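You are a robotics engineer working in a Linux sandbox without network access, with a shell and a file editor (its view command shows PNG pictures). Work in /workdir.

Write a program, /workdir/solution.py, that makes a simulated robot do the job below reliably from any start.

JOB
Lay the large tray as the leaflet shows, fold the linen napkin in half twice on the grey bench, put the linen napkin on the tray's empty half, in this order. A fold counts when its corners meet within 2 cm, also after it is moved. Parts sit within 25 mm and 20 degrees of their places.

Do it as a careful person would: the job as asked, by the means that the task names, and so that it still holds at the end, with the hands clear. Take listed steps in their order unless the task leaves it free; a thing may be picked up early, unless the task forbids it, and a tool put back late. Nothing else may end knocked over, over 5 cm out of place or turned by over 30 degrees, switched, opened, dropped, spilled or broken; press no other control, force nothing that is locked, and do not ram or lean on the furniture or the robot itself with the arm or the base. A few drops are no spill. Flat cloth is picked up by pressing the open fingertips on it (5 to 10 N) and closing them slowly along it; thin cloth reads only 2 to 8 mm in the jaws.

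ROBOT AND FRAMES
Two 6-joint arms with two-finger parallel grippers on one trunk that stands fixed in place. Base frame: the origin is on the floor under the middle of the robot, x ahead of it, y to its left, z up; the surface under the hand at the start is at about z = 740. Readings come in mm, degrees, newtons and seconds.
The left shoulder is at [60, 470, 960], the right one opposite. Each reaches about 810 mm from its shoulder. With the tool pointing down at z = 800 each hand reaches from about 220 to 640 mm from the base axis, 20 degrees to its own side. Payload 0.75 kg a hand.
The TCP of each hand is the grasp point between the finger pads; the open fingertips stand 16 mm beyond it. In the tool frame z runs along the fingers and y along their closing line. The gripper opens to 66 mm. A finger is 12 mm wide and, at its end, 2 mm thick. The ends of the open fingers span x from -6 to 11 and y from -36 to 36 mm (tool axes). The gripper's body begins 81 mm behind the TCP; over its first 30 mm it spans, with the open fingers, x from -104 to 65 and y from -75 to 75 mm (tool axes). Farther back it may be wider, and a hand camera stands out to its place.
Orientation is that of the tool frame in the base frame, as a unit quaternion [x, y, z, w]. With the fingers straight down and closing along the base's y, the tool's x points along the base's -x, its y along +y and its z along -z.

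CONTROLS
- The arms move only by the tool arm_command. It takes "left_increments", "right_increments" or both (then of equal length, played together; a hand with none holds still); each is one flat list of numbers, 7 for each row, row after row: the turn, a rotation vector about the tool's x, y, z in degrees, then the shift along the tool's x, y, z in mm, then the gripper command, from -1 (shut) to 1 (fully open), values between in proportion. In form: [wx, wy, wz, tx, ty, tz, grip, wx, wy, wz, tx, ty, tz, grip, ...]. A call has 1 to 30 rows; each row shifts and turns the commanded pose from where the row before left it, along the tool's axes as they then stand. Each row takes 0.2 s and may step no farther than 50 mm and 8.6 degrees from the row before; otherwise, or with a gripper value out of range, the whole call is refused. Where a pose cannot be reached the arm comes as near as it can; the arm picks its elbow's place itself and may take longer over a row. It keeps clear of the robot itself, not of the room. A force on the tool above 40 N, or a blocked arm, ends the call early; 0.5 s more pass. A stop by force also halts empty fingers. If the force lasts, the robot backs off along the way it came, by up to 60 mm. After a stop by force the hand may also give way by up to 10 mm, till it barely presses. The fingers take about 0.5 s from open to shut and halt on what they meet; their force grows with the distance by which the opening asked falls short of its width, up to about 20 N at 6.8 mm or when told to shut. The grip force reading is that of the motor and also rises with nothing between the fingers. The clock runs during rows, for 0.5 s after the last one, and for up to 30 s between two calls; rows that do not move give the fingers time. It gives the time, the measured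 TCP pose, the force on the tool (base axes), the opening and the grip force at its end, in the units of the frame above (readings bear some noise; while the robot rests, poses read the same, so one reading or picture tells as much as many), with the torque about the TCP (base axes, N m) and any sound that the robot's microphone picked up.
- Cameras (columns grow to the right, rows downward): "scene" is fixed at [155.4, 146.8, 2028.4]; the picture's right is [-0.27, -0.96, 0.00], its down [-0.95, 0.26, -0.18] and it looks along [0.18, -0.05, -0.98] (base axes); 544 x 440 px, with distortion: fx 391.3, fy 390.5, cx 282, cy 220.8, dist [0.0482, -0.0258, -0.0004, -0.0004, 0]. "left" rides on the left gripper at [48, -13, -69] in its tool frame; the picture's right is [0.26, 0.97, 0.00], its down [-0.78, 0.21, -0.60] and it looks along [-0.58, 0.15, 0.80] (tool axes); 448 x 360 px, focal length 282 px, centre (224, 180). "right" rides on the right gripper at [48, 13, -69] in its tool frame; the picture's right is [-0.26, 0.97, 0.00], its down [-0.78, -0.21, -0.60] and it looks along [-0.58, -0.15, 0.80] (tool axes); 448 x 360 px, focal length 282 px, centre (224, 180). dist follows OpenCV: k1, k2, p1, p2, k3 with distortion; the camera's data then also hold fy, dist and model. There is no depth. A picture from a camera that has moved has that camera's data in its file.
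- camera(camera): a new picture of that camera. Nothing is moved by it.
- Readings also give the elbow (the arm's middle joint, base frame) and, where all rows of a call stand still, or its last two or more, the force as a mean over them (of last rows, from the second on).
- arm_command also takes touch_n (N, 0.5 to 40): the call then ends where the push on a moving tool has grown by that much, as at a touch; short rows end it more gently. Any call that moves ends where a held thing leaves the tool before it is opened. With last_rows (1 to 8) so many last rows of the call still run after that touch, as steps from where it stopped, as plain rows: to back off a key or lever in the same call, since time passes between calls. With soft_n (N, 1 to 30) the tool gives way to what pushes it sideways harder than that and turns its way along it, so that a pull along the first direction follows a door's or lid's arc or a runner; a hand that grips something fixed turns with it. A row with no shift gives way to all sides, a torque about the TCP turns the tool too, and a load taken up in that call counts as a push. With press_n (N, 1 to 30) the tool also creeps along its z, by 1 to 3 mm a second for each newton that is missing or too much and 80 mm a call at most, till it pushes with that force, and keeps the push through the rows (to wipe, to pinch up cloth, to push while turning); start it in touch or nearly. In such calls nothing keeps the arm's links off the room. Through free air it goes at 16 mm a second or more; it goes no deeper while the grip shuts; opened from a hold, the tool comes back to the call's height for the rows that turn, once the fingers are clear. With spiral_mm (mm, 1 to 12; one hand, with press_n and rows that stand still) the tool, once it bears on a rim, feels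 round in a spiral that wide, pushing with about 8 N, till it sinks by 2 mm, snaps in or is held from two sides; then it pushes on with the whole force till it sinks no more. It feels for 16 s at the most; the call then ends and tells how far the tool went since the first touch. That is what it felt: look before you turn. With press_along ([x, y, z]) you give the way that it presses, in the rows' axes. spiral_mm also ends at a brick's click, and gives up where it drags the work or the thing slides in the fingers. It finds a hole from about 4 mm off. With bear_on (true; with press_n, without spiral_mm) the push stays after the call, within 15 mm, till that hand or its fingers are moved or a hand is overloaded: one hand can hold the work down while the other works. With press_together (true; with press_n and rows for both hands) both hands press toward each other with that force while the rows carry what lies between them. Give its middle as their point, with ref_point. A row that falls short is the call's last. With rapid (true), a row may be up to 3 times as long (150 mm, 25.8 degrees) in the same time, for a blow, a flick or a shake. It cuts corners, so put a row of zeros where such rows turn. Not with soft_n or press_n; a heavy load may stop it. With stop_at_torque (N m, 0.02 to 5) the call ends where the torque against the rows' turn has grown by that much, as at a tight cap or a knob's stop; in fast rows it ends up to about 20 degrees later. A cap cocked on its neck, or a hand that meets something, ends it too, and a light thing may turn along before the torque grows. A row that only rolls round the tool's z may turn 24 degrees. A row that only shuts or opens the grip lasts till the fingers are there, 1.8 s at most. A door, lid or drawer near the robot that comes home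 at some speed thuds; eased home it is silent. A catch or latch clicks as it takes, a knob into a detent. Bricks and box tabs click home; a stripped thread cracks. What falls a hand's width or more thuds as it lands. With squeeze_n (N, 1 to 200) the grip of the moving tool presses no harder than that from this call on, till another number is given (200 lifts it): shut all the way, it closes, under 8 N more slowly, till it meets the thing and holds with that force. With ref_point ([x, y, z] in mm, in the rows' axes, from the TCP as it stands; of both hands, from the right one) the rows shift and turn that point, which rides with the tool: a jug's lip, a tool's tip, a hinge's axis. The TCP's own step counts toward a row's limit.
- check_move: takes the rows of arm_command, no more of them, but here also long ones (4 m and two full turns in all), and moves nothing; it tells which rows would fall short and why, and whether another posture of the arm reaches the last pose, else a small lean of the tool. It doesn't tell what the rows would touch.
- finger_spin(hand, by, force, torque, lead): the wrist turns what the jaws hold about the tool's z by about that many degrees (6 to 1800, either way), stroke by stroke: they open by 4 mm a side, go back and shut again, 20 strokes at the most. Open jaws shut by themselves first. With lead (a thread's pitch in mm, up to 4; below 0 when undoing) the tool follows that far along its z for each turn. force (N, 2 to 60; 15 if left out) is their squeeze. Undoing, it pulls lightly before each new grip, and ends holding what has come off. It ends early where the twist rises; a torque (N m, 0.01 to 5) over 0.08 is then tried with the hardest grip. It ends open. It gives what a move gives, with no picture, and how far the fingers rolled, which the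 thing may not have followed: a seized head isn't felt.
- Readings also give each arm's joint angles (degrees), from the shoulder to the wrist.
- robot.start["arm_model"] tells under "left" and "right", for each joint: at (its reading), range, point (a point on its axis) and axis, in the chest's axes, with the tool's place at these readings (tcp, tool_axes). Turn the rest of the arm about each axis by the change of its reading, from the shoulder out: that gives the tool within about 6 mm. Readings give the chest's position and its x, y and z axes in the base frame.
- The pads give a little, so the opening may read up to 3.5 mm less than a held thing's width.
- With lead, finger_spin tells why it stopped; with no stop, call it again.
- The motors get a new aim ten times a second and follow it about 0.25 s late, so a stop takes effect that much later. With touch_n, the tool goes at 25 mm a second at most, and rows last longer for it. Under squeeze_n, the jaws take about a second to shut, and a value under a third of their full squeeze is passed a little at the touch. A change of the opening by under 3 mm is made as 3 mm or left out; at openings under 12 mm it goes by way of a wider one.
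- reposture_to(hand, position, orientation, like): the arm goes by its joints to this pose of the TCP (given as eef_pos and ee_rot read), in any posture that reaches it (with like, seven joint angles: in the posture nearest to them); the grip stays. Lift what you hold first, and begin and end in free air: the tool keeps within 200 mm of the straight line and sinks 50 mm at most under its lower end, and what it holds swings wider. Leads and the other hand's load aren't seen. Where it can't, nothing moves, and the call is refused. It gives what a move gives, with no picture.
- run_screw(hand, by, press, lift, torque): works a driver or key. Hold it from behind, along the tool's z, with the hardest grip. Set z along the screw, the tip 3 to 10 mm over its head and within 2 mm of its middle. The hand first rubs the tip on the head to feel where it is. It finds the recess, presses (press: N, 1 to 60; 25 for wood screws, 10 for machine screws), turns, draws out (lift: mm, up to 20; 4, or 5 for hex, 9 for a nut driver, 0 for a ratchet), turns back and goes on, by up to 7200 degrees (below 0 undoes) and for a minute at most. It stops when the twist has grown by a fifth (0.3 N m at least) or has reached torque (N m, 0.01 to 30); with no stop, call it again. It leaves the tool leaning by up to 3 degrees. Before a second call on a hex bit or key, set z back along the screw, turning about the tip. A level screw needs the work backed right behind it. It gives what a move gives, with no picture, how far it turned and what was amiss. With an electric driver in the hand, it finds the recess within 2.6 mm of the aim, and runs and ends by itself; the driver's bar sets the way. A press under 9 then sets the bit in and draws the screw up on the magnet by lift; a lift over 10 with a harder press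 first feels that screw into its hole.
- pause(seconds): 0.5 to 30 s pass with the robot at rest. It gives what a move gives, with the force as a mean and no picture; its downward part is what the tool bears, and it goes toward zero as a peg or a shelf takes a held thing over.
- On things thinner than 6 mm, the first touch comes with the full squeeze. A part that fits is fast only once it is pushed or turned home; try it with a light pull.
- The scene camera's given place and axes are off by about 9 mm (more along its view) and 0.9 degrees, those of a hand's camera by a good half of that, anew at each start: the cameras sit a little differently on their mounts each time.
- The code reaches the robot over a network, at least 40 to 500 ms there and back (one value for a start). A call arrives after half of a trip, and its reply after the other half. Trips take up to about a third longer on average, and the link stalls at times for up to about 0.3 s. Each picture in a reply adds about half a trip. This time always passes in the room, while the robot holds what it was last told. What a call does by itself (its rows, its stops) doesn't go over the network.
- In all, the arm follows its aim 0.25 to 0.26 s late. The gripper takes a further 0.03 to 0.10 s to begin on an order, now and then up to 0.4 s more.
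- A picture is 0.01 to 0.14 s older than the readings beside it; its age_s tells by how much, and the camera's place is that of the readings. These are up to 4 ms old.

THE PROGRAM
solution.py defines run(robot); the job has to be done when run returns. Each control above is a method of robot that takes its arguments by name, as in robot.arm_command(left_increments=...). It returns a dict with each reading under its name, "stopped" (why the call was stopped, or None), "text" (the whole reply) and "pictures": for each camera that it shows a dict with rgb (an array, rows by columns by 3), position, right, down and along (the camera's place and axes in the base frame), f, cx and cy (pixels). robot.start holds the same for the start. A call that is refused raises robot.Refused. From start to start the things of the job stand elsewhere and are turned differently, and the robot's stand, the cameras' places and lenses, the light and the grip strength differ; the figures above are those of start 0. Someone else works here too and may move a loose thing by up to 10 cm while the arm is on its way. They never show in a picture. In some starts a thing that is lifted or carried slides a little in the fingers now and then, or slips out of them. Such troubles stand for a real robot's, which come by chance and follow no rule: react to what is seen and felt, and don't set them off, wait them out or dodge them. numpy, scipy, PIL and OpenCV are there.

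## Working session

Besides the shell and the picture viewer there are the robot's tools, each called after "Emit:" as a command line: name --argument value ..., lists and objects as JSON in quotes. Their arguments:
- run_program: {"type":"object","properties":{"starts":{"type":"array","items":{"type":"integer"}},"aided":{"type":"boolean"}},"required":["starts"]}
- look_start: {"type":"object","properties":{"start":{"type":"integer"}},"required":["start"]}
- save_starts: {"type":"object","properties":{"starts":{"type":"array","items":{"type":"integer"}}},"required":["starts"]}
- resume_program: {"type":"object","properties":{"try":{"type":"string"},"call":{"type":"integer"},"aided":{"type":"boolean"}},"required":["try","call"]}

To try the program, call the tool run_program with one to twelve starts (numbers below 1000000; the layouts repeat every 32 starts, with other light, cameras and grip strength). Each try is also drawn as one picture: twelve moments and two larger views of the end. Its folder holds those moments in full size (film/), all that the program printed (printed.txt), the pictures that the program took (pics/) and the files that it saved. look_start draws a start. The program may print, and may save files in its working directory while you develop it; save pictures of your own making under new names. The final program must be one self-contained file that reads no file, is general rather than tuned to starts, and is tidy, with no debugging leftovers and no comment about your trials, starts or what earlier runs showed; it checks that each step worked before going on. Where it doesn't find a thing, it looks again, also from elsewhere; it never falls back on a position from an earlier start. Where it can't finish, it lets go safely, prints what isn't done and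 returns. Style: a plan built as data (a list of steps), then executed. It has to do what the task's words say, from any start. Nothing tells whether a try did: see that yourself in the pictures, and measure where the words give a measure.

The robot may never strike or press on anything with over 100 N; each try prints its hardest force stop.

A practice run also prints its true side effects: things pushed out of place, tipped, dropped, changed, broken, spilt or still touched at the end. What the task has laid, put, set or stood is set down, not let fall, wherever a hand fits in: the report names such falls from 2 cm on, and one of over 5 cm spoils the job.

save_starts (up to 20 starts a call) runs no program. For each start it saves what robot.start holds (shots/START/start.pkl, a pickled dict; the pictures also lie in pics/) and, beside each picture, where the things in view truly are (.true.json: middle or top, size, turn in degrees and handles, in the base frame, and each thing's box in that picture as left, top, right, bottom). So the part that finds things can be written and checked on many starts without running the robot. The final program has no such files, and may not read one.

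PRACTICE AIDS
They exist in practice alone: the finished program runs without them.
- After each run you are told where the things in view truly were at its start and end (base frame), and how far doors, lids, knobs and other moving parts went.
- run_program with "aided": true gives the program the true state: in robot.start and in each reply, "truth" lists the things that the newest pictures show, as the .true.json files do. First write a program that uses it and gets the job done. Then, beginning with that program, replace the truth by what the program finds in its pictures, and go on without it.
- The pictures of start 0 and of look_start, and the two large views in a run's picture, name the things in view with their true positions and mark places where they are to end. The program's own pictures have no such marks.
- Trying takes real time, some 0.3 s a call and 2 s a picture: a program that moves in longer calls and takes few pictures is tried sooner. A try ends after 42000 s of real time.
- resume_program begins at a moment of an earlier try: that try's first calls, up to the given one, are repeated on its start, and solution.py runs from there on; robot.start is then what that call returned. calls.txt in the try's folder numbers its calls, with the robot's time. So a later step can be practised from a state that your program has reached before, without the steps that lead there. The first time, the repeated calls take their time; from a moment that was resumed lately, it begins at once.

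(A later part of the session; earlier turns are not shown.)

```bash
cd /workdir && cat src/d_table.py src/e_dishes.py
```

```text
def park_pose(arm):
    return vec(200, arm.shoulder[1], 1060), tool(0)


def viewpoint(arm, target, blocks, distance, swing, pitch):
    """A pose from which the hand's camera has the target in the open part of its picture."""
    toward = heading(target - arm.shoulder)
    turned, lean, farther = combos((0, -20, 20, -40, 40), range(-25, 60, 5), (0, 50, 100))
    axes = spin(np.cross(Z, polar(toward)), -lean) @ tool(toward + swing + turned, pitch)
    position = target - axes @ unit(arm.mount[1] @ vec(0, -0.15, 1)) * (distance + farther[:, None]) - axes @ arm.mount[0]
    eases = np.minimum(ease(arm, position, axes, blocks) - 3, (position[:, 2] - BENCH_Z - 60) / 4)
    best = np.argmax(np.minimum(eases, ENOUGH) - np.abs(turned) / 20 - np.abs(lean) / 10 - farther / 25)
    return position[best], axes[best]


class Table:
    """What is known about the bench and the things on it, and the ways of looking at them."""

    MIDDLE, REACH = vec(540, -80, BENCH_Z), (310, 660)

    def __init__(self, rig):
        self.rig = rig
        self.tray, self.leaflet, self.saucer, self.cup, self.holder, self.napkin = Tray(), Leaflet(), Saucer(), Cup(), Holder(), Napkin()
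        self.sachet = Sachet(self.holder)
        self.solids = self.leaflet, self.tray, self.saucer, self.cup, self.sachet, self.holder
        self.front = None

    def blocks(self, but=None):
        return [block for thing in self.solids if thing is not but and thing.centre is not None for block in thing.blocks()]

    def level(self, thing, point):
        """The height of what the thing would stand on at this point."""
        tray, saucer = self.tray, self.saucer
        on_tray = thing is not tray and tray.centre is not None and tray.blocks()[0].beside(point) < 0
        on_saucer = thing is self.cup and saucer.centre is not None and gap(point, saucer.centre) < 45
        return BENCH_Z + tray.floor * on_tray + saucer.well * on_saucer

    def free_spots(self, thing):
        """Spots between the arms that have room for the thing, the handiest first."""
        spots = grid((430, 0), (140, 240), 20.0, BENCH_Z)
        radius = thing.size[0] / 2 + 25 * (thing is self.cup)
        room = np.min([spots[:, 0] - self.front, *[block.beside(spots) for block in self.blocks(thing)]], axis=0) - radius
        reach = np.max([gap(spots, arm.shoulder) for arm in self.rig.arms], axis=0)
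        off_cloth = np.minimum(self.napkin.blocks()[0].beside(spots), radius)
        chosen = [spot for spot in [self.tray.spot(-85, 0)] if gap(spot, self.rig.left.shoulder) < 700]
        for index in np.argsort(np.abs(reach - 600) / 3 - np.minimum(room, 60) - np.maximum(off_cloth, 0) / 2):
            if room[index] > 8 and all(gap(spots[index], spot) > 70 for spot in chosen):
                chosen.append(spots[index])
        return chosen[:8]

    def park(self, *arms):
        away = {arm: park_pose(arm) for arm in arms if np.linalg.norm(arm.pose[0] - park_pose(arm)[0]) > 30}
        if away:
            self.rig.travel(away, self.blocks(), rest=2)

    def send(self, arm, pose, opening=66):
        """Takes one hand to a pose in free air, with the other one out of its way."""
        self.park(self.rig.other(arm))
        arm.grip = opening / 33 - 1
        for _ in range(2):
            if not self.rig.travel({arm: pose}, self.blocks(), rest=3):
                return
            self.rig.move(arm, arm.pose[0] + Z * 40)
        raise Trouble(f"the {arm.name} hand met something on its way")

    def look_at(self, point, distance, swing, pitch):
        """A view of the point from the hand that is to work there."""
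        arm = self.rig.right if gap(point, self.rig.right.shoulder) < 700 or point[1] < 0 else self.rig.left
        self.send(arm, viewpoint(arm, point, self.blocks(), distance, swing, pitch))
        return self.rig.look(arm)

    def overview(self):
        self.park(*self.rig.arms)
        return self.rig.look()

    def see(self, thing, view, around, reach):
        return thing.see(view, around, reach, lambda point: self.level(thing, point))

    def spots(self, thing, view, around, reach):
        """Whether the view shows where the thing is, if not yet all about it."""
        before = thing.centre
        self.see(thing, view, around, reach)
        return thing.centre is not before

    def search(self, thing, overview):
        """Looks for a thing all over the bench: in the overview, then from the hands."""
        if self.spots(thing, overview, self.MIDDLE, self.REACH):
            return
        for x, y in ((640, -330), (420, -330), (640, 0), (420, 0), (640, 330), (420, 330)):
            point = vec(x, y, BENCH_Z)
            if self.spots(thing, self.look_at(point, 480, 0, thing.pitches[0]), point, 280):
                return
        raise Trouble(f"the {thing.name} is nowhere to be seen")

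    def locate(self, thing):
        """Takes a close look at a thing, from other sides too, and searches for it if it has gone."""
        TAG[0] = "locate " + thing.name  # dev
        for again in (False, True):
            if again:
                self.search(thing, self.overview())
            for swing, pitch in zip((0, 35, -35), thing.pitches):
                view = self.look_at(thing.centre + Z * thing.height / 2, thing.distance, swing, pitch)
                if self.see(thing, view, thing.centre, 130):
                    report(self, thing)  # dev
                    return
        raise Trouble(f"the {thing.name} cannot be made out")


class Sighting:
    """The napkin's edges in an uncalibrated picture, with the joint angles at which a hand took it."""

    def __init__(self, rig, arm, napkin):
        self.arm, self.angles = arm, arm and arm.angles
        self.view = rig.picture(arm.name if arm else "scene")
        score, centre, yaw = fit(self.view, napkin.edges(), grid(napkin.centre, 130, 20, BENCH_Z), np.arange(0, 90.0, 6), 24, 24)
        self.clear = score > 0.35
        if self.clear:
            points, outs = sides(napkin.outline(centre, napkin.yaw + wrap(yaw - napkin.yaw, 90)), 30)
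            self.trace = register(self.view, napkin.brightness(self.view), points, np.cross(Z, outs), 32)[1]
            self.clear = np.sort(self.trace.good.reshape(4, -1).sum(1))[1] > 5 and self.trace.good.sum() > 45
        note("sighting", score, centre, yaw, self.clear)  # dev

    def calibrated(self, errors):
        return self.arm.calibrated(self.view, self.angles, errors) if self.arm else self.view.shifted(errors)


def fingertips(arm):
    """Points in the tool frame on the outline that the open fingertips show the hand's camera, and the way along it."""
    far = vec((-5.9, 33, -2), (-2.0, 33, 16.2), (8.1, 33, 16.2), (13.9, 33, -2))
    near = vec((15.0, -33, -2), (8.1, -33, 16.4), (-2.3, -33, 16.5), (-4.2, -33, -2))
    starts, ends = (np.r_[far[part], near[part]] * vec(1, arm.side, 1) for part in (slice(0, 3), slice(1, 4)))
    t = np.linspace(0.2, 0.8, 6)[:, None, None]
    return (starts + (ends - starts) * t).reshape(-1, 3), np.tile(unit(ends - starts) * arm.side, (6, 1))


def fit_calibration(rig, napkin, sightings):
    """Joint offsets, camera mounts, the scene camera's place and the napkin's; and each sighting's misfit in pixels."""
    spread = np.r_[np.tile([0.7, 0.3, 0.3, 2.5, 1.5, 3, 5, 5, 5, 0.4, 0.4, 0.4], 2), 6, 6, 10, 0.6, 0.6, 0.6]
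    own = {rig.left: slice(0, 12), rig.right: slice(12, 24), None: slice(24, 30)}
    views = {arm: [s.view for s in sightings if s.arm is arm] for arm in rig.arms}
    fingers = {}

    def misfits(x):
        points = sides(napkin.outline(napkin.centre + vec(*x[30:32], 0), napkin.yaw + x[32]), 30)[0]
        return ([s.trace.misfit(s.calibrated(x[own[s.arm]]), points) for s in sightings]
                + [trace.misfit(arm.mounted(views[arm][0], x[own[arm]]), fingertips(arm)[0]) for arm, trace in fingers.items()])

    def solve(x):
        return least_squares(lambda x: np.concatenate([*misfits(x), x[:30] / spread]), x, loss="soft_l1").x

    x = solve(np.zeros(33))
    note("napkin only", x, [round(np.sqrt(np.mean(m ** 2)), 2) for m in misfits(x)])  # dev
    for arm in rig.arms:
        brightest = np.max([cv2.GaussianBlur(view.rgb.mean(2), (0, 0), 0.7) for view in views[arm]], axis=0)
        trace = register(arm.mounted(views[arm][0], x[own[arm]]), brightest, *fingertips(arm), 6)[1]
        if trace.good.sum() > 27:
            fingers[arm] = trace
    x = solve(x)
    note("with fingers", x, [round(np.sqrt(np.mean(m ** 2)), 2) for m in misfits(x)], [int(t.good.sum()) for t in fingers.values()])  # dev
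    return x, vec(*[np.sqrt(np.mean(m ** 2)) for m in misfits(x)[:len(sightings)]])


def calibrate(table):
    """Finds the errors of both arms and of all cameras from pictures of the napkin lying still."""
    rig, napkin = table.rig, table.napkin
    for _ in range(3):
        overview = table.overview()
        table.search(napkin, overview)
        table.spots(table.leaflet, overview, table.MIDDLE, table.REACH)
        table.park(*rig.arms)
        TAG[0] = "calibrate"  # dev
        sightings = [Sighting(rig, None, napkin)]
        for arm in rig.arms:
            for swing, pitch in ((0, 28), (60, 0), (0, 0), (-60, 0), (20, -18)):
                table.send(arm, viewpoint(arm, napkin.centre, table.blocks(), 400, swing * arm.side, pitch))
                sightings.append(Sighting(rig, arm, napkin))
        table.park(*rig.arms)
        first, last = sightings[0], Sighting(rig, None, napkin)
        if first.clear and last.clear and np.median(np.linalg.norm(first.trace.pixels - last.trace.pixels, axis=1)) > 1.5:
            continue
        sightings = [s for s in sightings if s.clear]
        while all(sum(s.arm is arm for s in sightings) > 2 for arm in rig.arms):
            x, misfits = fit_calibration(rig, napkin, sightings)
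            if misfits.max() < 0.7:
                rig.left.errors, rig.right.errors, rig.scene_error = x[:12], x[12:24], x[24:30]
                napkin.centre, napkin.yaw = napkin.centre + vec(*x[30:32], 0), napkin.yaw + x[32]
                return
            del sightings[misfits.argmax()]
    raise Trouble("the pictures of the napkin do not agree")


def survey(table):
    """Finds every thing, and the front edge of the bench."""
    TAG[0] = "survey"  # dev
    overview = table.overview()
    strip = grid((230, 0), (100, 200), 5.0, BENCH_Z)
    grey = np.nan_to_num(sample(overview.colours["grey"], overview.project(strip))).reshape(41, -1).mean(1)
    table.front = strip.reshape(41, -1, 3)[np.argmax(np.cumsum(0.3 - grey)), 0, 0] + 2.5
    note("front", table.front)  # dev
    for thing in table.solids[:-1]:
        table.search(thing, overview)
    table.locate(table.leaflet)
    table.locate(table.tray)


def lower(rig, arm, pose):
    """Takes a held thing down to the pose, or as far as it goes; a single stop may be just the joints' friction."""
    stalls = 0
    while stalls < 2:
        before = arm.pose[0]
        if not rig.follow({arm: [pose]}, step=6, swing=2.5, rest=2, touch_n=8):
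            break
        stalls = stalls + 1 if np.linalg.norm(arm.pose[0] - pose[0]) > np.linalg.norm(before - pose[0]) - 3 else 0
        note("touch", arm.pose[0] - pose[0], arm.force, stalls, rig.reply["stopped"])  # dev


def hold_eases(arm, thing, holds, centre, yaws, blocks):
    """The ease of each hold (second axis) on a thing at this centre with each heading (first axis)."""
    return ease(arm, *in_frame(holds, centre, yaws[:, None, None]), blocks, thing.parting).min(-1)


class Transfer:
    """One hand's way of taking a thing to a place."""

    def __init__(self, arm, thing, goal, yaws, blocks):
        self.arm, self.thing, self.goal, self.start = arm, thing, goal, (thing.centre, thing.yaw)
        (taken, liking), (laid, _) = thing.holds(), thing.holds(laid=True)
        taking, putting = hold_eases(arm, thing, taken, thing.centre, vec(thing.yaw), blocks), hold_eases(arm, thing, laid, goal, yaws, blocks)
        ends, turns = np.minimum(taking, putting), wrap(yaws - thing.yaw)
        merit = (np.minimum(taking, ENOUGH) + np.minimum(putting, ENOUGH)) / 2 + liking - np.abs(turns)[:, None] / 120
        pick, detour, bulge = combos(np.argsort(-merit - np.minimum(ends, 5), axis=None)[:24], (0, 1), (0, -70, 70, -140, 140))
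        yaw, hold = np.unravel_index(pick.astype(int), merit.shape)
        turns = turns[yaw] - 360 * detour * np.sign(turns[yaw])
        t = np.linspace(0, 1, 13)[:, None, None]
        across = np.cross(Z, polar(heading(goal - thing.centre)))
        centres = thing.centre + (goal - X * thing.dock - thing.centre) * t + across * bulge[:, None] * 4 * t * (1 - t)
        lifted, lowered = [[part[hold, 3] for part in poses] for poses in (taken, laid)]
        swing = turn_of(np.swapaxes(lifted[1], 1, 2) @ lowered[1])
        way = in_frame((lifted[0] + (lowered[0] - lifted[0]) * t, lifted[1] @ np.array([turn(swing * share) for share in t])),
                       centres, thing.yaw + turns * t[..., 0])
        room = [(block.beside(centres[1:-1]).min(0) - thing.size[1] / 2 + 4) / 2 for block in blocks if block.top > goal[2] + 25]
        smooth = np.abs(np.diff(arm.joints(*way), axis=0)).max((0, 2)) < 45
        eases = np.where(smooth, np.min([ends[yaw, hold], ease(arm, *way, blocks, thing.parting).min(0), *room], axis=0), -99)
        best = np.argmax(np.minimum(eases, 6) + merit[yaw, hold] - detour - np.abs(bulge) / 100)
        self.ease, self.yaw = eases[best], yaws[yaw[best]]
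        self.taking = list(zip(*in_frame([part[hold[best]] for part in taken], *self.start)))
        self.way = list(zip(*[part[:, best] for part in way]))
        self.putting = list(zip(*in_frame([part[hold[best]] for part in laid], goal, self.yaw)))

    def run(self, rig):
        """Goes on from the hover pose; whatever happens, it ends with an empty hand above the bench."""
        arm, thing = self.arm, self.thing
        (hover, near, hold, lifted), (clear, away, laid, _) = self.taking, self.putting
        stopped = rig.follow({arm: [hover, near]}, step=20) or rig.follow({arm: [hold]}, step=7)
        if not stopped:
            rig.jaws([arm], 0, rest=4, squeeze_n=thing.squeeze)
        snap(rig, "shut", arm.name); show(rig, "shut", arm)  # dev
        if stopped or not thing.widths[0] < arm.width < thing.widths[1]:
            return self.let_go(rig, near, hover)
        thing.standing = False
        stopped = rig.follow({arm: [lifted]}, step=9, swing=3, rest=0) or rig.follow({arm: self.way[1:]}, step=22, swing=5)
        snap(rig, "over", arm.name); show(rig, "over", arm)  # dev
        if stopped:
            position, axes = arm.pose
            thing.centre = at_height(position, BENCH_Z)
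            if arm.width > thing.widths[0] and arm.grip_force > 2:
                lower(rig, arm, (at_height(position, hold[0][2]), axes))
            return self.let_go(rig, (arm.pose[0] - axes[:, 2] * 25, axes), (position - axes[:, 2] * 50 + Z * 30, axes))
        lower(rig, arm, laid)
        snap(rig, "down", arm.name); show(rig, "down", arm)  # dev
        thing.centre, thing.yaw = self.goal, self.yaw
        return self.let_go(rig, away, clear)

    def let_go(self, rig, *poses):
        rig.jaws([self.arm], self.thing.parting, squeeze_n=200)
        rig.follow({self.arm: poses[:1]}, step=8, rest=0)
        rig.follow({self.arm: poses[1:]}, step=20, rest=0)


def plan_transfer(table, thing, goal, yaw, direct):
    """The transfer that takes a thing to its goal or, where no hand reaches both, to a spot where the other takes over."""
    rig, blocks = table.rig, table.blocks(thing)
    yaws = yaw + np.arange(0, 360, thing.symmetry)
    giver, taker = (min(rig.arms, key=lambda arm: gap(arm.shoulder, point)) for point in (thing.centre, goal))
    best = Transfer(taker, thing, goal, yaws, blocks)
    rating = best.ease + 4.5 * (direct or giver is taker)
    holds, turns = thing.holds(laid=True)[0], thing.yaw + np.arange(0, 360, 30)
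    at_goal = hold_eases(taker, thing, holds, goal, yaws, blocks).max(0)
    for spot in table.free_spots(thing):
        if rating > 5:
            break
        onward = np.minimum(hold_eases(taker, thing, holds, spot, turns, blocks), np.minimum(at_goal + 3, ENOUGH)).max(1)
        if onward.max() > rating:
            first = Transfer(giver, thing, spot, turns[onward > onward.max() - 1], blocks)
            if min(first.ease, onward.max()) > rating:
                best, rating = first, min(first.ease, onward.max())
    if best.ease < 0:
        raise Trouble(f"no hand can take the {thing.name} from where it is")
    return best


def still_there(thing, view):
    score, centre, _ = thing.find(view, thing.centre, 115)
    note("hover", thing.name, score, centre - thing.centre if score else None)  # dev
    return score > 0.08 and gap(centre, thing.centre) < 9


def bring(table, thing, goal, yaw):
    """Sets a thing at its place, and corrects it till it is seen to sit there."""
    rig, doubted, direct = table.rig, None, thing is table.sachet
    for attempt in range(10):
        table.locate(thing)
        off, askew = gap(thing.centre, goal), abs(wrap(thing.yaw - yaw, thing.symmetry)) * (len(thing.yaws) > 1 or thing is table.cup)
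        note("bring", thing.name, thing.centre, thing.yaw, "goal", goal, "off", off, askew)  # dev
        leeway = max(0, attempt - 3)
        if off < thing.tolerance + leeway and askew < 11 + leeway:
            return
        transfer = plan_transfer(table, thing, goal, yaw, direct)
        note("plan", thing.name, transfer.arm.name, transfer.goal, transfer.yaw, "ease", transfer.ease, "tool", transfer.taking[2][1][:, 2].round(2).tolist(), transfer.putting[2][1][:, 2].round(2).tolist())  # dev
        table.send(transfer.arm, transfer.taking[0], thing.opening)
        TAG[0] = "hover " + thing.name  # dev
        if still_there(thing, rig.look(transfer.arm)) or doubted is not None and gap(doubted, thing.centre) < 4:
            transfer.run(rig)
            doubted, direct = None, direct or transfer.goal is not goal
        else:
            doubted = thing.centre
    raise Trouble(f"the {thing.name} does not sit at its place")
```

```bash
cd /workdir && cat src/f_cloth.py src/f_zdev.py src/g_plan.py
```

```text
def tip_pose(point, axes):
    """The tool pose that puts the fingertips' lowest corners on cloth lying at the point."""
    corner = np.clip(axes[..., 2, :1] * -60, -6, 6)
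    return point - axes[..., 0] * corner - axes[..., 2] * (TIP + 1.5), axes


def tip_of(pose):
    return pose[0] - tip_pose(np.zeros(3), pose[1])[0]


def leaning(direction, degrees):
    """The turn that moves a hand's body toward the direction."""
    return spin(np.cross(Z, direction), degrees)


def press(rig, poses, force):
    """Sets the fingertips down at the poses and presses them on, tilted just as the poses say."""
    for height, step in ((30, 20), (12, 8), (5, 5)):
        rig.follow({arm: [(p + Z * height, axes)] for arm, (p, axes) in poses.items()}, step=step)
    note("above", *[(tip_of(arm.pose) - tip_of(pose)) for arm, pose in poses.items()])  # dev
    for push in (1.0, force):
        for arm in poses:
            arm.push = push
        rig.follow({arm: [pose] for arm, pose in poses.items()}, step=3, touching=True)
    for _ in range(3):
        tilts = {arm: np.degrees(axes[2, 1] - arm.pose[1][2, 1]) for arm, (_, axes) in poses.items()}
        note("tilts", np.array(list(tilts.values())).round(2).tolist())  # dev
        if max(map(abs, tilts.values())) < 0.25:
            break
        rows = {}
        for arm, tilt in tilts.items():
            position, axes = arm.aim
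            turned = leaning(unit(at_height(axes[:, 1], 0)), -tilt - 0.1 * np.sign(tilt) if abs(tilt) > 0.15 else 0) @ axes
            rows[arm] = [(position + (axes - turned)[:, 2] * TIP, turned, arm.grip)] * 2
        rig.send(rows)


def pinch(rig, poses, opening, force):
    """Presses the open fingertips on the cloth and closes them slowly along it; tells whether all hands hold it."""
    for arm in poses:
        arm.grip = opening / 33 - 1
    press(rig, poses, force)
    before = {arm: arm.pose for arm in poses}  # dev
    rig.jaws(poses, *np.arange(opening - 4, 12, -4), 0)
    note_pinch(rig, poses, before)  # dev
    for arm in poses:
        arm.push = 0.0
    return all(arm.width > 0.7 for arm in poses)


def give_up_pinch(rig, poses):
    rig.follow({arm: [(p + Z * 5, axes)] for arm, (p, axes) in poses.items()}, step=5)
    rig.jaws(poses, 16)
    rig.follow({arm: [(p + Z * 80 + Y * arm.side * 30, axes)] for arm, (p, axes) in poses.items()}, step=12)


def hover(table, poses, sure):
    """Takes the hands over their poses on the napkin and corrects these by what each one sees; None if it has moved."""
    rig, napkin, apart = table.rig, table.napkin, 100 - gap(*[p for p, _ in poses.values()]) / 2 if len(poses) > 1 else 0
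    table.park(*[arm for arm in rig.arms if arm not in poses])
    for arm in sorted(poses, key=lambda arm: gap(arm.pose[0], napkin.centre)):
        position, axes = poses[arm]
        arm.grip = 1.0
        rig.travel({arm: (position + Z * 130 + Y * arm.side * max(apart, 0), axes)}, table.blocks(), rest=3)
    corrected = {}
    for arm, (position, axes) in poses.items():
        TAG[0] = "hover napkin"  # dev
        tip = tip_of((position, axes))
        seen = napkin.as_seen(rig.look(arm), tip)
        if seen is None and not sure:
            return None
        corrected[arm] = position if seen is None else position + seen - tip, axes
    return corrected


class Fold:
    """A fold that both hands make: they pinch up its line near both ends, let the halves hang and lay them down."""

    def __init__(self, half, inset, opening, glide, low, taut, lays):
        self.half, self.inset, self.opening, self.glide, self.low, self.taut = half, inset, opening, glide, low, taut
        self.lays = np.transpose(combos(*lays))
        self.ridge = opening / 2
        self.drop = NAPKIN_SIDE / 2 - self.ridge - 5
        self.run = self.drop - 30 + glide
        pitches = np.arange(-8.0, 49, 4)
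        self.pitches = pitches[hull(*tip_pose(np.zeros(3), tool(0, pitches)))[..., 0].max(-1) < half - 6]

    def pose(self, arm, middle, angle, pitch, lean=0.0, half=None):
        """A hand's pose at its end of the line, which runs from the right hand toward angle."""
        axes = spin(polar(angle), lean) @ tool(angle + 90 + 90 * arm.side, pitch)
        return tip_pose(middle + polar(angle) * (half or self.half) * arm.side, axes)

    def eases(self, arm, middles, angles, leans, blocks):
        """The ease of each line (first axis) with each pitch (second) and lean (third)."""
        pose = self.pose(arm, middles[:, None, None], angles[:, None, None], self.pitches[:, None], leans)
        return ease(arm, *pose, blocks, self.opening / 2)

    def prospect(self, rig, middles, creases, blocks):
        """How easily both hands would pinch napkins with these middles whose creases lie toward these headings."""
        return np.min([self.eases(arm, middles, creases + 180, vec(0), blocks).max((1, 2)) for arm in rig.arms], axis=0)

    def plan(self, table, following):
        """Sets the line, chooses where to lay the fold down with an eye on the following step, and each hand's tilts."""
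        rig, corners, blocks = table.rig, table.napkin.corners, table.blocks()
        self.angle = heading(corners[0] - corners[1] + corners[3] - corners[2]) + 90
        self.middle = at_height(corners[:2].mean(0), BENCH_Z) - polar(self.angle) * (self.inset + self.half)
        ends, aheads = at_height(self.lays, BENCH_Z), polar(self.lays[:, 2])
        area = np.stack([ends + aheads * forward + np.cross(Z, aheads) * side * (self.half + 16)
                         for forward in np.linspace(15 - self.run, self.ridge + 10, 4) for side in np.linspace(-1, 1, 7)], 1)
        free = np.min([area[..., 0] - table.front + 8] + [block.beside(area) for block in blocks], axis=(0, 2)) > 8
        if not free.any():
            raise Trouble("there is no room to lay the napkin down")
        ends, aheads = ends[free], aheads[free]
        angles, tops = wrap(heading(aheads), 180) + 90, ends - aheads * self.run + Z * (self.drop + 12)
        leans = np.arange(-30.0, 31, 10)
        signed = leans * np.sign(aheads[:, :1])
        worst = np.minimum(following.prospect(rig, ends - aheads * (NAPKIN_SIDE / 4 - self.ridge), heading(aheads), blocks), ENOUGH)
        score, choices, index = 0, {}, np.arange(len(ends))
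        for arm in rig.arms:
            high = self.eases(arm, tops, angles, signed[:, None], blocks) + 4
            low = np.minimum(*(self.eases(arm, ends + aheads * k + Z * 5, angles, signed[:, None], blocks) for k in (0, self.ridge + 10))) + 4
            first = self.eases(arm, self.middle[None], vec(self.angle), vec(0), blocks)
            each = np.minimum(np.minimum(first, high.max(-1, keepdims=True)), np.minimum(low, ENOUGH))
            liking = np.minimum(leans, 21) / 10 - np.abs(self.pitches[:, None] - 14) / 30
            pitch, lean = np.unravel_index((each + liking).reshape(len(ends), -1).argmax(1), liking.shape)
            start = (np.minimum(high[index, pitch], ENOUGH) + leans / 10).argmax(1)
            choices[arm] = np.c_[self.pitches[pitch], signed[index, start], signed[index, lean]]
            worst, score = np.minimum(worst, each[index, pitch, lean]), score + liking[pitch, lean] + leans[start] / 15
        best = np.argmax(worst + score)
        note("plan fold", self.middle, self.angle, "to", ends[best], angles[best], *[choices[arm][best] for arm in rig.arms], "ease", worst[best])  # dev
        if worst[best] < 0:
            raise Trouble("the hands cannot fold the napkin from where it lies")
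        self.top, self.end, self.end_angle, self.ahead = tops[best], ends[best], angles[best], aheads[best]
        self.hands = {arm: choices[arm][best] for arm in rig.arms}
        return {arm: self.pose(arm, self.middle, self.angle, hand[0]) for arm, hand in self.hands.items()}

    def run_through(self, rig, napkin):
        """With the line pinched, lifts it till the halves hang, trails them down on the bench and lets go."""
        tips = [tip_of(arm.pose) for arm in rig.arms]
        middle, half = at_height(np.mean(tips, axis=0), BENCH_Z), gap(*tips) / 2 + self.taut
        angle, up = self.angle + wrap(heading(tips[0] - tips[1]) - self.angle), at_height(middle, self.top[2])
        top, end, ahead, last = self.top, self.end, self.ahead, self.end_angle

        def go(keys, half=half, **options):
            """The stage of a key (middle, angle, stage) runs from 0 at the pinch over 1 at the top to 2 at the end."""
            return rig.follow({arm: [self.pose(arm, middle, angle, pitch, np.interp(stage, (0, 1, 2), (0, high, low)), half)
                                     for middle, angle, stage in keys] for arm, (pitch, high, low) in self.hands.items()}, **options)
        go([(middle + Z * 25, angle, 0)], step=10)
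        note("REL up", *[a.width for a in rig.arms], rig.reply["stopped"])  # dev
        if min(arm.width for arm in rig.arms) < 0.7:
            go([(middle + Z * 5, angle, 0)], step=10)
            rig.jaws(rig.arms, 16)
            go([(middle + Z * 80, angle, 0)], half + 30, step=12)
            return False
        go([(up + (top - up) * t, angle + (last - angle) * t, t) for t in np.linspace(0, 1, 7)], step=18, swing=5, rest=3)
        snap(rig, "hang", "right"); note("REL hang", *[a.width for a in rig.arms], rig.reply["stopped"])  # dev
        go([(top + ahead * self.glide - Z * 32, last, 1.3), (top + ahead * (self.glide + 35) - Z * 66, last, 1.6),
            (end - ahead * 8 + Z * (self.low + 5), last, 2), (end + Z * self.low, last, 2)], step=14)
        note("REL laid", *[a.width for a in rig.arms], rig.reply["stopped"]); snap(rig, "laid", "right"); cloth(rig, "laid")  # dev
        rig.jaws(rig.arms, 14)
        go([(end + ahead * (self.ridge + 10) + Z * z, last, 2) for z in (self.low, 40)], step=10, rest=0)
        go([(end + ahead * (self.ridge + 10) + Z * 100, last, 2)], max(half, 100), step=20, rest=0)
        napkin.folds += 1
        napkin.centre, napkin.yaw = end - ahead * (NAPKIN_SIDE / 4 - self.ridge), heading(ahead) + 90 * (2 - napkin.folds)
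        return True


class Drag:
    """One hand draws the folded napkin along by its closed corner, so that the layers stay together."""

    OPENING, DEPTH, ASIDE = 44, 34, 22

    @staticmethod
    def poses(points, yaws, sides, pitches, leans):
        return tip_pose(points, leaning(polar(yaws), leans) @ tool(yaws + sides, pitches))

    def prospect(self, rig, middles, creases, blocks):
        """How easily a hand would take napkins with these middles whose second creases lie toward these headings."""
        grips = middles + polar(creases) * 55 + polar(creases - 90) * 40
        sides, pitches = combos((-90, 90), range(-8, 41, 8))
        return np.max([ease(arm, *self.poses(grips[:, None], creases[:, None], sides, pitches, 4), blocks, 30).max(1)
                       for arm in rig.arms], axis=0)

    def track(self, napkin, grip, goal, arrival):
        """Points for the fingertips that leave the napkin's middle at the goal, and its heading at each of them."""
        lead, first = gap(grip, napkin.centre), heading(grip - napkin.centre)
        t = np.linspace(0, 1, 49)[:, None]
        end, span = goal + polar(arrival) * lead, gap(goal, napkin.centre)
        for _ in range(3):
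            marks = grip, grip + polar(first) * span * 0.15, end - polar(arrival) * span * 0.6, end
            points = sum(mark * share for mark, share in zip(marks, ((1 - t) ** 3, 3 * t * (1 - t) ** 2, 3 * t * t * (1 - t), t ** 3)))
            middles = [napkin.centre]
            for point in points[1:]:
                middles.append(point + polar(heading(middles[-1] - point)) * lead)
            end = end + at_height(goal - middles[-1], 0)
        turns = np.unwrap(heading(points - middles), period=360) - first
        left = np.cumsum(gap(points[1:], points[:-1])[::-1])[::-1]
        points[:, 2] = np.minimum(grip[2] + (left[0] - np.r_[left, 0]) * 0.8, goal[2] + np.minimum(6 + np.r_[left, 0] * 0.6, 32))
        return points[::4], napkin.yaw + turns[::4]

    def plan(self, table, goal):
        napkin, corners, blocks = table.napkin, table.napkin.corners, table.blocks()
        grip = at_height(corners[3] + unit(corners[0] - corners[3]) * self.ASIDE, table.level(napkin, napkin.centre) + 2)
        grip -= polar(napkin.yaw) * (self.DEPTH - self.OPENING / 2)
        sides, first, last, lean = combos((-90, 90), range(-32, 41, 8), range(-32, 41, 8), (10, 20, 30))
        options = []
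        for arrival in VARIANT["arrivals"]:
            points, yaws = self.track(napkin, grip, goal, arrival)
            t = np.linspace(0, 1, len(points))[:, None]
            pitches, leans = first + (last - first) * t, np.interp(t, (0, 0.2), (4, 10)) + (lean - 10) * t
            poses = self.poses(points[:, None], yaws[:, None], sides, pitches, leans)
            for arm in table.rig.arms:
                smooth = np.abs(np.diff(arm.joints(*poses), axis=0)).max((0, 2)) < 90
                eases = np.where(smooth, ease(arm, *poses, blocks, 30).min(0), -99)
                merits = np.minimum(eases, 6) - np.abs(pitches - 8).mean(0) / 30 + lean / 15
                best = merits.argmax()
                options.append((merits[best], eases[best], arm, list(zip(poses[0][:, best], poses[1][:, best])), yaws[-1]))
                note("option", arrival, arm.name, eases[best], sides[best], first[best], last[best], lean[best], yaws[-1])  # dev
        _, easiest, self.arm, self.path, self.yaw = max(options, key=lambda option: option[0])
        if easiest < 0:
            raise Trouble("no hand can draw the napkin onto the tray")
        self.goal = goal
        return {self.arm: self.path[0]}

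    def run_through(self, rig, napkin):
        arm, (position, axes) = self.arm, self.path[-1]
        stopped = rig.follow({arm: self.path[1:]}, step=16)
        note("REL drawn", arm.width, stopped); snap(rig, "drawn", arm.name); cloth(rig, "drawn")  # dev
        held = arm.width > 0.7 and not stopped
        position, axes = (position, axes) if held else arm.pose
        rig.jaws([arm], 14)
        rig.follow({arm: [(position + polar(self.yaw) * 24 + Z * z, axes) for z in (2, 80)]}, step=10)
        if held:
            napkin.centre, napkin.yaw = self.goal, self.yaw
        return held


import pickle, traceback
np.set_printoptions(precision=1, suppress=True, linewidth=220)
LOG = []; NOTES = []; TAG = ['']; VARIANT = dict(w2=54, arrivals=(-45, -135)); A = np.array
def note(*a):
    NOTES.append(' '.join(str(round(float(x), 2)) if isinstance(x, (float, np.floating)) else str(x).replace('np.float64', '') for x in a))
def thing(truth, name):
    return next((t for t in truth or [] if t['name'] == name), None)
def _picture(self, name):
    r = self.robot.camera(camera=name); pic = r['pictures'][name]; self.truth = r.get('truth')
    LOG.append(dict(tag=TAG[0], cam=name, pic=pic, truth=self.truth, t=r.get('time_s'), scene_error=self.scene_error.copy(), arms={a.name: copy.deepcopy(a.__dict__) for a in self.arms}))
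    note('pic', len(LOG) - 1, name, TAG[0], r.get('time_s'))
    return View(pic)
Rig.picture = _picture
def snap(rig, tag, *cams):
    TAG[0] = tag
    for c in cams: rig.picture(c)
    TAG[0] = ''
def show(rig, tag, *arms):
    for a in arms:
        note(f"{tag} {a.name[0]} t={rig.reply['time_s']} pos {a.pose[0]} lag {a.aim[0] - a.reading[0]} {turn_of(a.aim[1] @ a.reading[1].T)} F {a.force} w {a.width} g {rig.reply[a.name + '_finger_force']} stop {rig.reply['stopped']}")
def dev(main):
    def run(robot):
        try: main(robot)
        except Exception: NOTES.append(traceback.format_exc()); print('CRASH', traceback.format_exc()[-300:])
        pickle.dump(LOG, open('log.pkl', 'wb')); pickle.dump(CALLS, open('calls.pkl', 'wb')); open('notes.txt', 'w').write('\n'.join(NOTES) + '\n')
    return run
def cloth(rig, tag=''):
    t = thing(rig.truth, 'linen napkin')
    if t:
        c = np.array(t['own_corners']); note('  napkin', tag, c.astype(int).tolist(), t['top_z'], t['lies_open'], np.array(t['corners'])[:, :2].astype(int).tolist()); return c
NAMES = {'tray': 'large wooden tray', 'saucer': 'green saucer', 'cup': 'green cup', 'napkin': 'linen napkin'}
def true_place(truth, name):
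    t = thing(truth, NAMES.get(name, name))
    if not t: return None
    c, yaw = A(t['centre']), t.get('yaw', 0.); standing = name == 'sugar sachet' and 80 < t['tilt'] < 100
    if name == 'cup': c = c - polar(yaw) * 16.5
    elif name not in ('saucer', 'napkin'): yaw += 90
    return at_height(c, 740 if standing or name == 'napkin' else t['foot_top_z'][0]), yaw, standing
def report(table, th):
    p = true_place(table.rig.truth, th.name)
    if p: note('ERR', th.name, th.centre - p[0], round(wrap(th.yaw - p[1], th.symmetry)) if th.name not in ('saucer', 'napkin') else '')
    if th.name == 'napkin': cloth(table.rig, 'seen')
def note_pinch(rig, poses, before):
    for arm, pose in poses.items():
        across = pose[1][:, 1] * np.sign(pose[1][:, 1] @ (pose[0] - arm.shoulder))
        note("REL pinch", arm.name[0], "level", *[round(np.degrees(p[1][:, 1] @ across * p[1][2, 1]), 1) for p in (before[arm], arm.pose)], "shift", *[round((tip_of(p) - tip_of(pose)) @ across, 1) for p in (before[arm], arm.pose)], "z", round(tip_of(before[arm])[2] - 740, 1), "F", round(arm.force[2]), "w", arm.width, rig.reply["stopped"])
def begin(table):
    k = int(abs(table.rig.robot.start['pictures']['scene']['position'][0] * 10)); vary(k); note('VARIANT', VARIANT)
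def vary(k): pass
def done(table, name):
    extra = ''
    if 'napkin' in name and 'calib' not in name:
        t = thing(table.rig.truth, 'linen napkin')
        if t:
            c = A(t['own_corners']); d = np.linalg.norm(c[:, None] - c, axis=2)
            extra = np.sort(d, 1)[:, 1].round().tolist() if table.napkin.folds == 1 else round(d.max())
    note('RESULT', name, table.rig.reply['time_s'], extra)
CALLS = []
_send = Rig.send
def _logged(self, rows, **options):
    before = {a.name: a.aim for a in self.arms}; out = _send(self, rows, **options)
    CALLS.append(dict(tag=TAG[0], options=options, reply={k: v for k, v in self.reply.items() if k not in ('pictures', 'text', 'truth')}, arms={a.name: copy.deepcopy(a.__dict__) for a in self.arms}, moved=[a.name for a in rows]))
    if out and 'touch_n' not in options: note('STOP', self.reply['time_s'], out, [(a.name, a.pose[0].round().tolist(), a.force.round().tolist()) for a in rows])
    return out
Rig.send = _logged


def take_napkin(table, action, aim, opening, force):
    """Pinches the napkin where the action's plan says, looking again and trying again where that is needed."""
    napkin, doubted = table.napkin, None
    for _ in range(6):
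        poses = hover(table, action.plan(table, aim), doubted is not None and gap(doubted, napkin.centre) < 4)
        doubted = None if poses else napkin.centre
        if poses:
            held = pinch(table.rig, poses, opening, force)
            snap(table.rig, "pinch", *[arm.name for arm in poses]); cloth(table.rig, "pinch")  # dev
            if not held:
                give_up_pinch(table.rig, poses)
            elif action.run_through(table.rig, napkin):
                return table.locate(napkin)
            opening = max(opening, 56)
        table.locate(napkin)
    raise Trouble("the napkin cannot be picked up")


def fold(table, action, following):
    table.locate(table.napkin)
    take_napkin(table, action, following, action.opening, 11)


def put_napkin(table, action, right, back):
    table.locate(table.tray)
    table.locate(table.napkin)
    goal = table.tray.spot(right, back)
    take_napkin(table, action, goal, action.OPENING, 5)
    note("RESULT carry", table.napkin.centre - goal, table.napkin.yaw)  # dev
    if gap(table.napkin.centre, goal) > 25:
        raise Trouble("the napkin lies off the middle of the tray's empty half")


def set_on_tray(table, name, right, back, turned):
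    bring(table, getattr(table, name), table.tray.spot(right, back), table.tray.yaw + turned)


def set_on_saucer(table, turned):
    bring(table, table.cup, table.saucer.centre + Z * 4, table.tray.yaw + turned)


def make_plan():
    first = Fold(half=124, inset=16, opening=40, glide=60, low=7, taut=1,
                 lays=(range(360, 461, 20), range(-120, 161, 20), (-115, -105, -95, -85, -75, -65)))
    second = Fold(half=48, inset=13, opening=VARIANT["w2"], glide=100, low=13, taut=2,
                  lays=(range(380, 501, 15), range(-60, 161, 20), (-15, 0, 15)))
    drag = Drag()
    return [
        ("calibrate the arms and the cameras", calibrate),
        ("find the things on the bench", survey),
        ("set the saucer on the tray", set_on_tray, "saucer", 88, 33, 0),
        ("set the cup on the saucer", set_on_saucer, 180),
        ("lay the sugar sachet in front of the saucer", set_on_tray, "sachet", 84, -81, 90),
        ("fold the napkin in half", fold, first, second),
        ("fold the napkin in half again", fold, second, drag),
        ("put the napkin on the tray's empty half", put_napkin, drag, -83, 0),
    ]


def let_go_safely(table):
    """Sets down whatever a hand still holds and takes both hands clear."""
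    rig = table.rig
    for arm in rig.arms:
        arm.push = 0.0
        position, axes = arm.pose
        if arm.grip < -0.9 and arm.width > 0.7:
            lower(rig, arm, (at_height(position, BENCH_Z + 25), axes))
            rig.jaws([arm], arm.width + 12, squeeze_n=200)
        if position[2] < BENCH_Z + 120:
            rig.move(arm, at_height(arm.pose[0], BENCH_Z + 140), step=15)
    table.park(*rig.arms)


@dev  # dev
def run(robot):
    table = Table(Rig(robot))
    begin(table)  # dev
    plan = make_plan()
    for index, (name, step, *details) in enumerate(plan):
        try:
            step(table, *details)
            done(table, name)  # dev
        except (Trouble, robot.Refused) as reason:
            print(f"Could not {name}: {reason}.")
            print("Not done:", "; ".join(entry[0] for entry in plan[index:]) + ".")
            note("TROUBLE", name, reason)  # dev
            break
    let_go_safely(table)
    snap(table.rig, "final", "scene")  # dev
```

```bash
cd /workdir; cat sw.py; cat vw.py; cat dv.py; cat dry.py; ls runs | tail -5
```

```text
# compact list of see / ERR / hover notes per start
import sys,glob,re
from dv import last
for r in last(sys.argv[1]):
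    s=r.split('start')[1]
    if len(sys.argv)>3 and s not in sys.argv[3].split(','): continue
    out=[]; pic=''
    for l in open(r+'/notes.txt'):
        w=l.split()
        if not w: continue
        if w[0]=='pic': pic=w[1]+w[2][0]; continue
        if re.search(sys.argv[2],l): out.append(pic+' '+re.sub(r'\s+',' ',l.strip()).replace('[ ','[').replace(' ]',']').replace('sugar ','').replace('. ',' ')[:150]); pic=''
    print('==',s,' |'.join(out))
# vw.py run|- starts|- cols scale sel...   sel: index, a:b, tag or tag/cam-letter
from dv import *
run,starts,cols,sc,*sel=sys.argv[1:]; ims=[]
for s,L in logs(None if run=='-' else run):
    if starts!='-' and s not in starts.split(','): continue
    idx=[]
    for q in sel or [':']:
        if ':' in q: a,b=q.split(':'); idx+=list(range(len(L)))[int(a) if a else None:int(b) if b else None]
        elif q.lstrip('-').isdigit(): idx.append(int(q)%len(L))
        else:
            t,c=(q.split('/')+[''])[:2]; idx+=[i for i,l in enumerate(L) if l['tag'].startswith(t) and l['cam'].startswith(c)]
    ims+=[tile(L[i],float(sc),f'{s}:{i}') for i in sorted(set(idx))]
sheet(ims,int(cols),'tmp/a.png')
import glob,sys,time
src=''.join(open(f).read() for f in sorted(glob.glob('src/*.py')))
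src=src.replace('__CAL__','{}').replace('__STATE__','None')
exec(compile(src,'solution_src','exec'))
open('tmp/solution_src.py','w').write(src)
from sheet import sheet
def load(run): return pickle.load(open(sorted(glob.glob(f'runs/{run}*'))[0]+'/log.pkl','rb'))
def arm_of(l,name=None):
    a=Arm.__new__(Arm); a.__dict__.update(l['arms'][name or l['cam']]); return a
def view_of(l):
    v=View(l['pic'])
    if l['cam']=='scene': return v.shifted(l['scene_error'])
    a=arm_of(l); return a.calibrated(v,a.angles,a.errors)
def canvas(v,sc=1):
    return cv2.resize(v.rgb[...,::-1].astype(np.uint8),None,fx=sc,fy=sc,interpolation=cv2.INTER_CUBIC)
def dots(im,px,col=(0,0,255),sc=1,r=1):
    for p in np.reshape(px,(-1,2)):
        if np.all(np.abs(p)<3000): cv2.circle(im,tuple(np.int32(((p+.5)*sc-.5)*16)),int(r*16),col,-1,cv2.LINE_AA,4)
def last(n=None):
    n=n or sorted(glob.glob('runs/*/log.pkl'))[-1].split('/')[1][:3]
    return sorted(glob.glob(f'runs/{n}*'),key=lambda r:int(r.split('start')[1].split('_')[0]))
def logs(n=None): return [(r.split('start')[1],pickle.load(open(r+'/log.pkl','rb'))) for r in last(n) if glob.glob(r+'/log.pkl')]
def tile(l,sc,label=''):
    im=l['pic']['rgb'][...,::-1].copy()
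    im=cv2.rotate(im,cv2.ROTATE_180) if l['cam']!='scene' else cv2.resize(im,(448,360),interpolation=cv2.INTER_AREA)
    im=cv2.resize(im,None,fx=sc,fy=sc,interpolation=cv2.INTER_AREA if sc<1 else cv2.INTER_CUBIC)
    cv2.putText(im,f"{label} {l['cam'][0]} {l['tag']}",(4,14),0,0.45,(0,255,255),1,cv2.LINE_AA); return im
"""Kinematic dry run of solution.py with perception replaced by the start's truth and the program's own beliefs."""
import sys,os,time
from fake import *
for n in sys.argv[1:]:
    G={'__name__':'sol'}; exec(compile(open('solution.py').read(),'solution.py','exec'),G)
    f=Fake(int(n),G); T=f.start['truth']; A=np.array
    def see(self,th,view,around,reach):
        if th.centre is None:
            p=G['true_place'](T,th.name); b=G['thing'](T,'grey bench')['top']
            if th.name=='tray': p=A([b[0]-170,b[1]-265,740.]),0.
            if th.name=='leaflet' and not p: p=A([780,b[1]-250,740.]),0.
            if th.name=='napkin': c=A(G['thing'](T,'linen napkin')['own_corners']); p=p[0],G['wrap'](G['heading'](c[0]-c[1]),90)
            th.centre,th.yaw=p[0],G['wrap'](p[1],th.symmetry)
            if th.name=='sugar sachet': th.holder.centre,th.holder.yaw=th.centre,th.yaw
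        th.centre=G['at_height'](th.centre,self.level(th,th.centre))
        if th.name=='napkin': th.corners=th.outline(th.centre,th.yaw)
        return True
    G['Table'].see=see; G['still_there']=lambda *a:True; G['Napkin'].as_seen=lambda s,v,p:p
    G['calibrate']=lambda t:see(t,t.napkin,0,0,0); survey=G['survey']
    def sv(t): survey(t); t.front=t.tray.centre[0]-190
    G['survey']=sv; G['report']=lambda *a:0
    os.chdir('tmp'); t0=time.time(); G['run'](f); os.chdir('..')
    print(n,'t',round(f.t),'calls',f.calls,f'cpu {time.time()-t0:.0f}')
    for x in G['NOTES']:
        if x.startswith(('Trace','plan','TROUBLE','option')): print('    ',x.split('tool')[0][:900 if x[0]=='T' else 150])
029_start5
029_start6
029_start7
029_start8
029_start9
```

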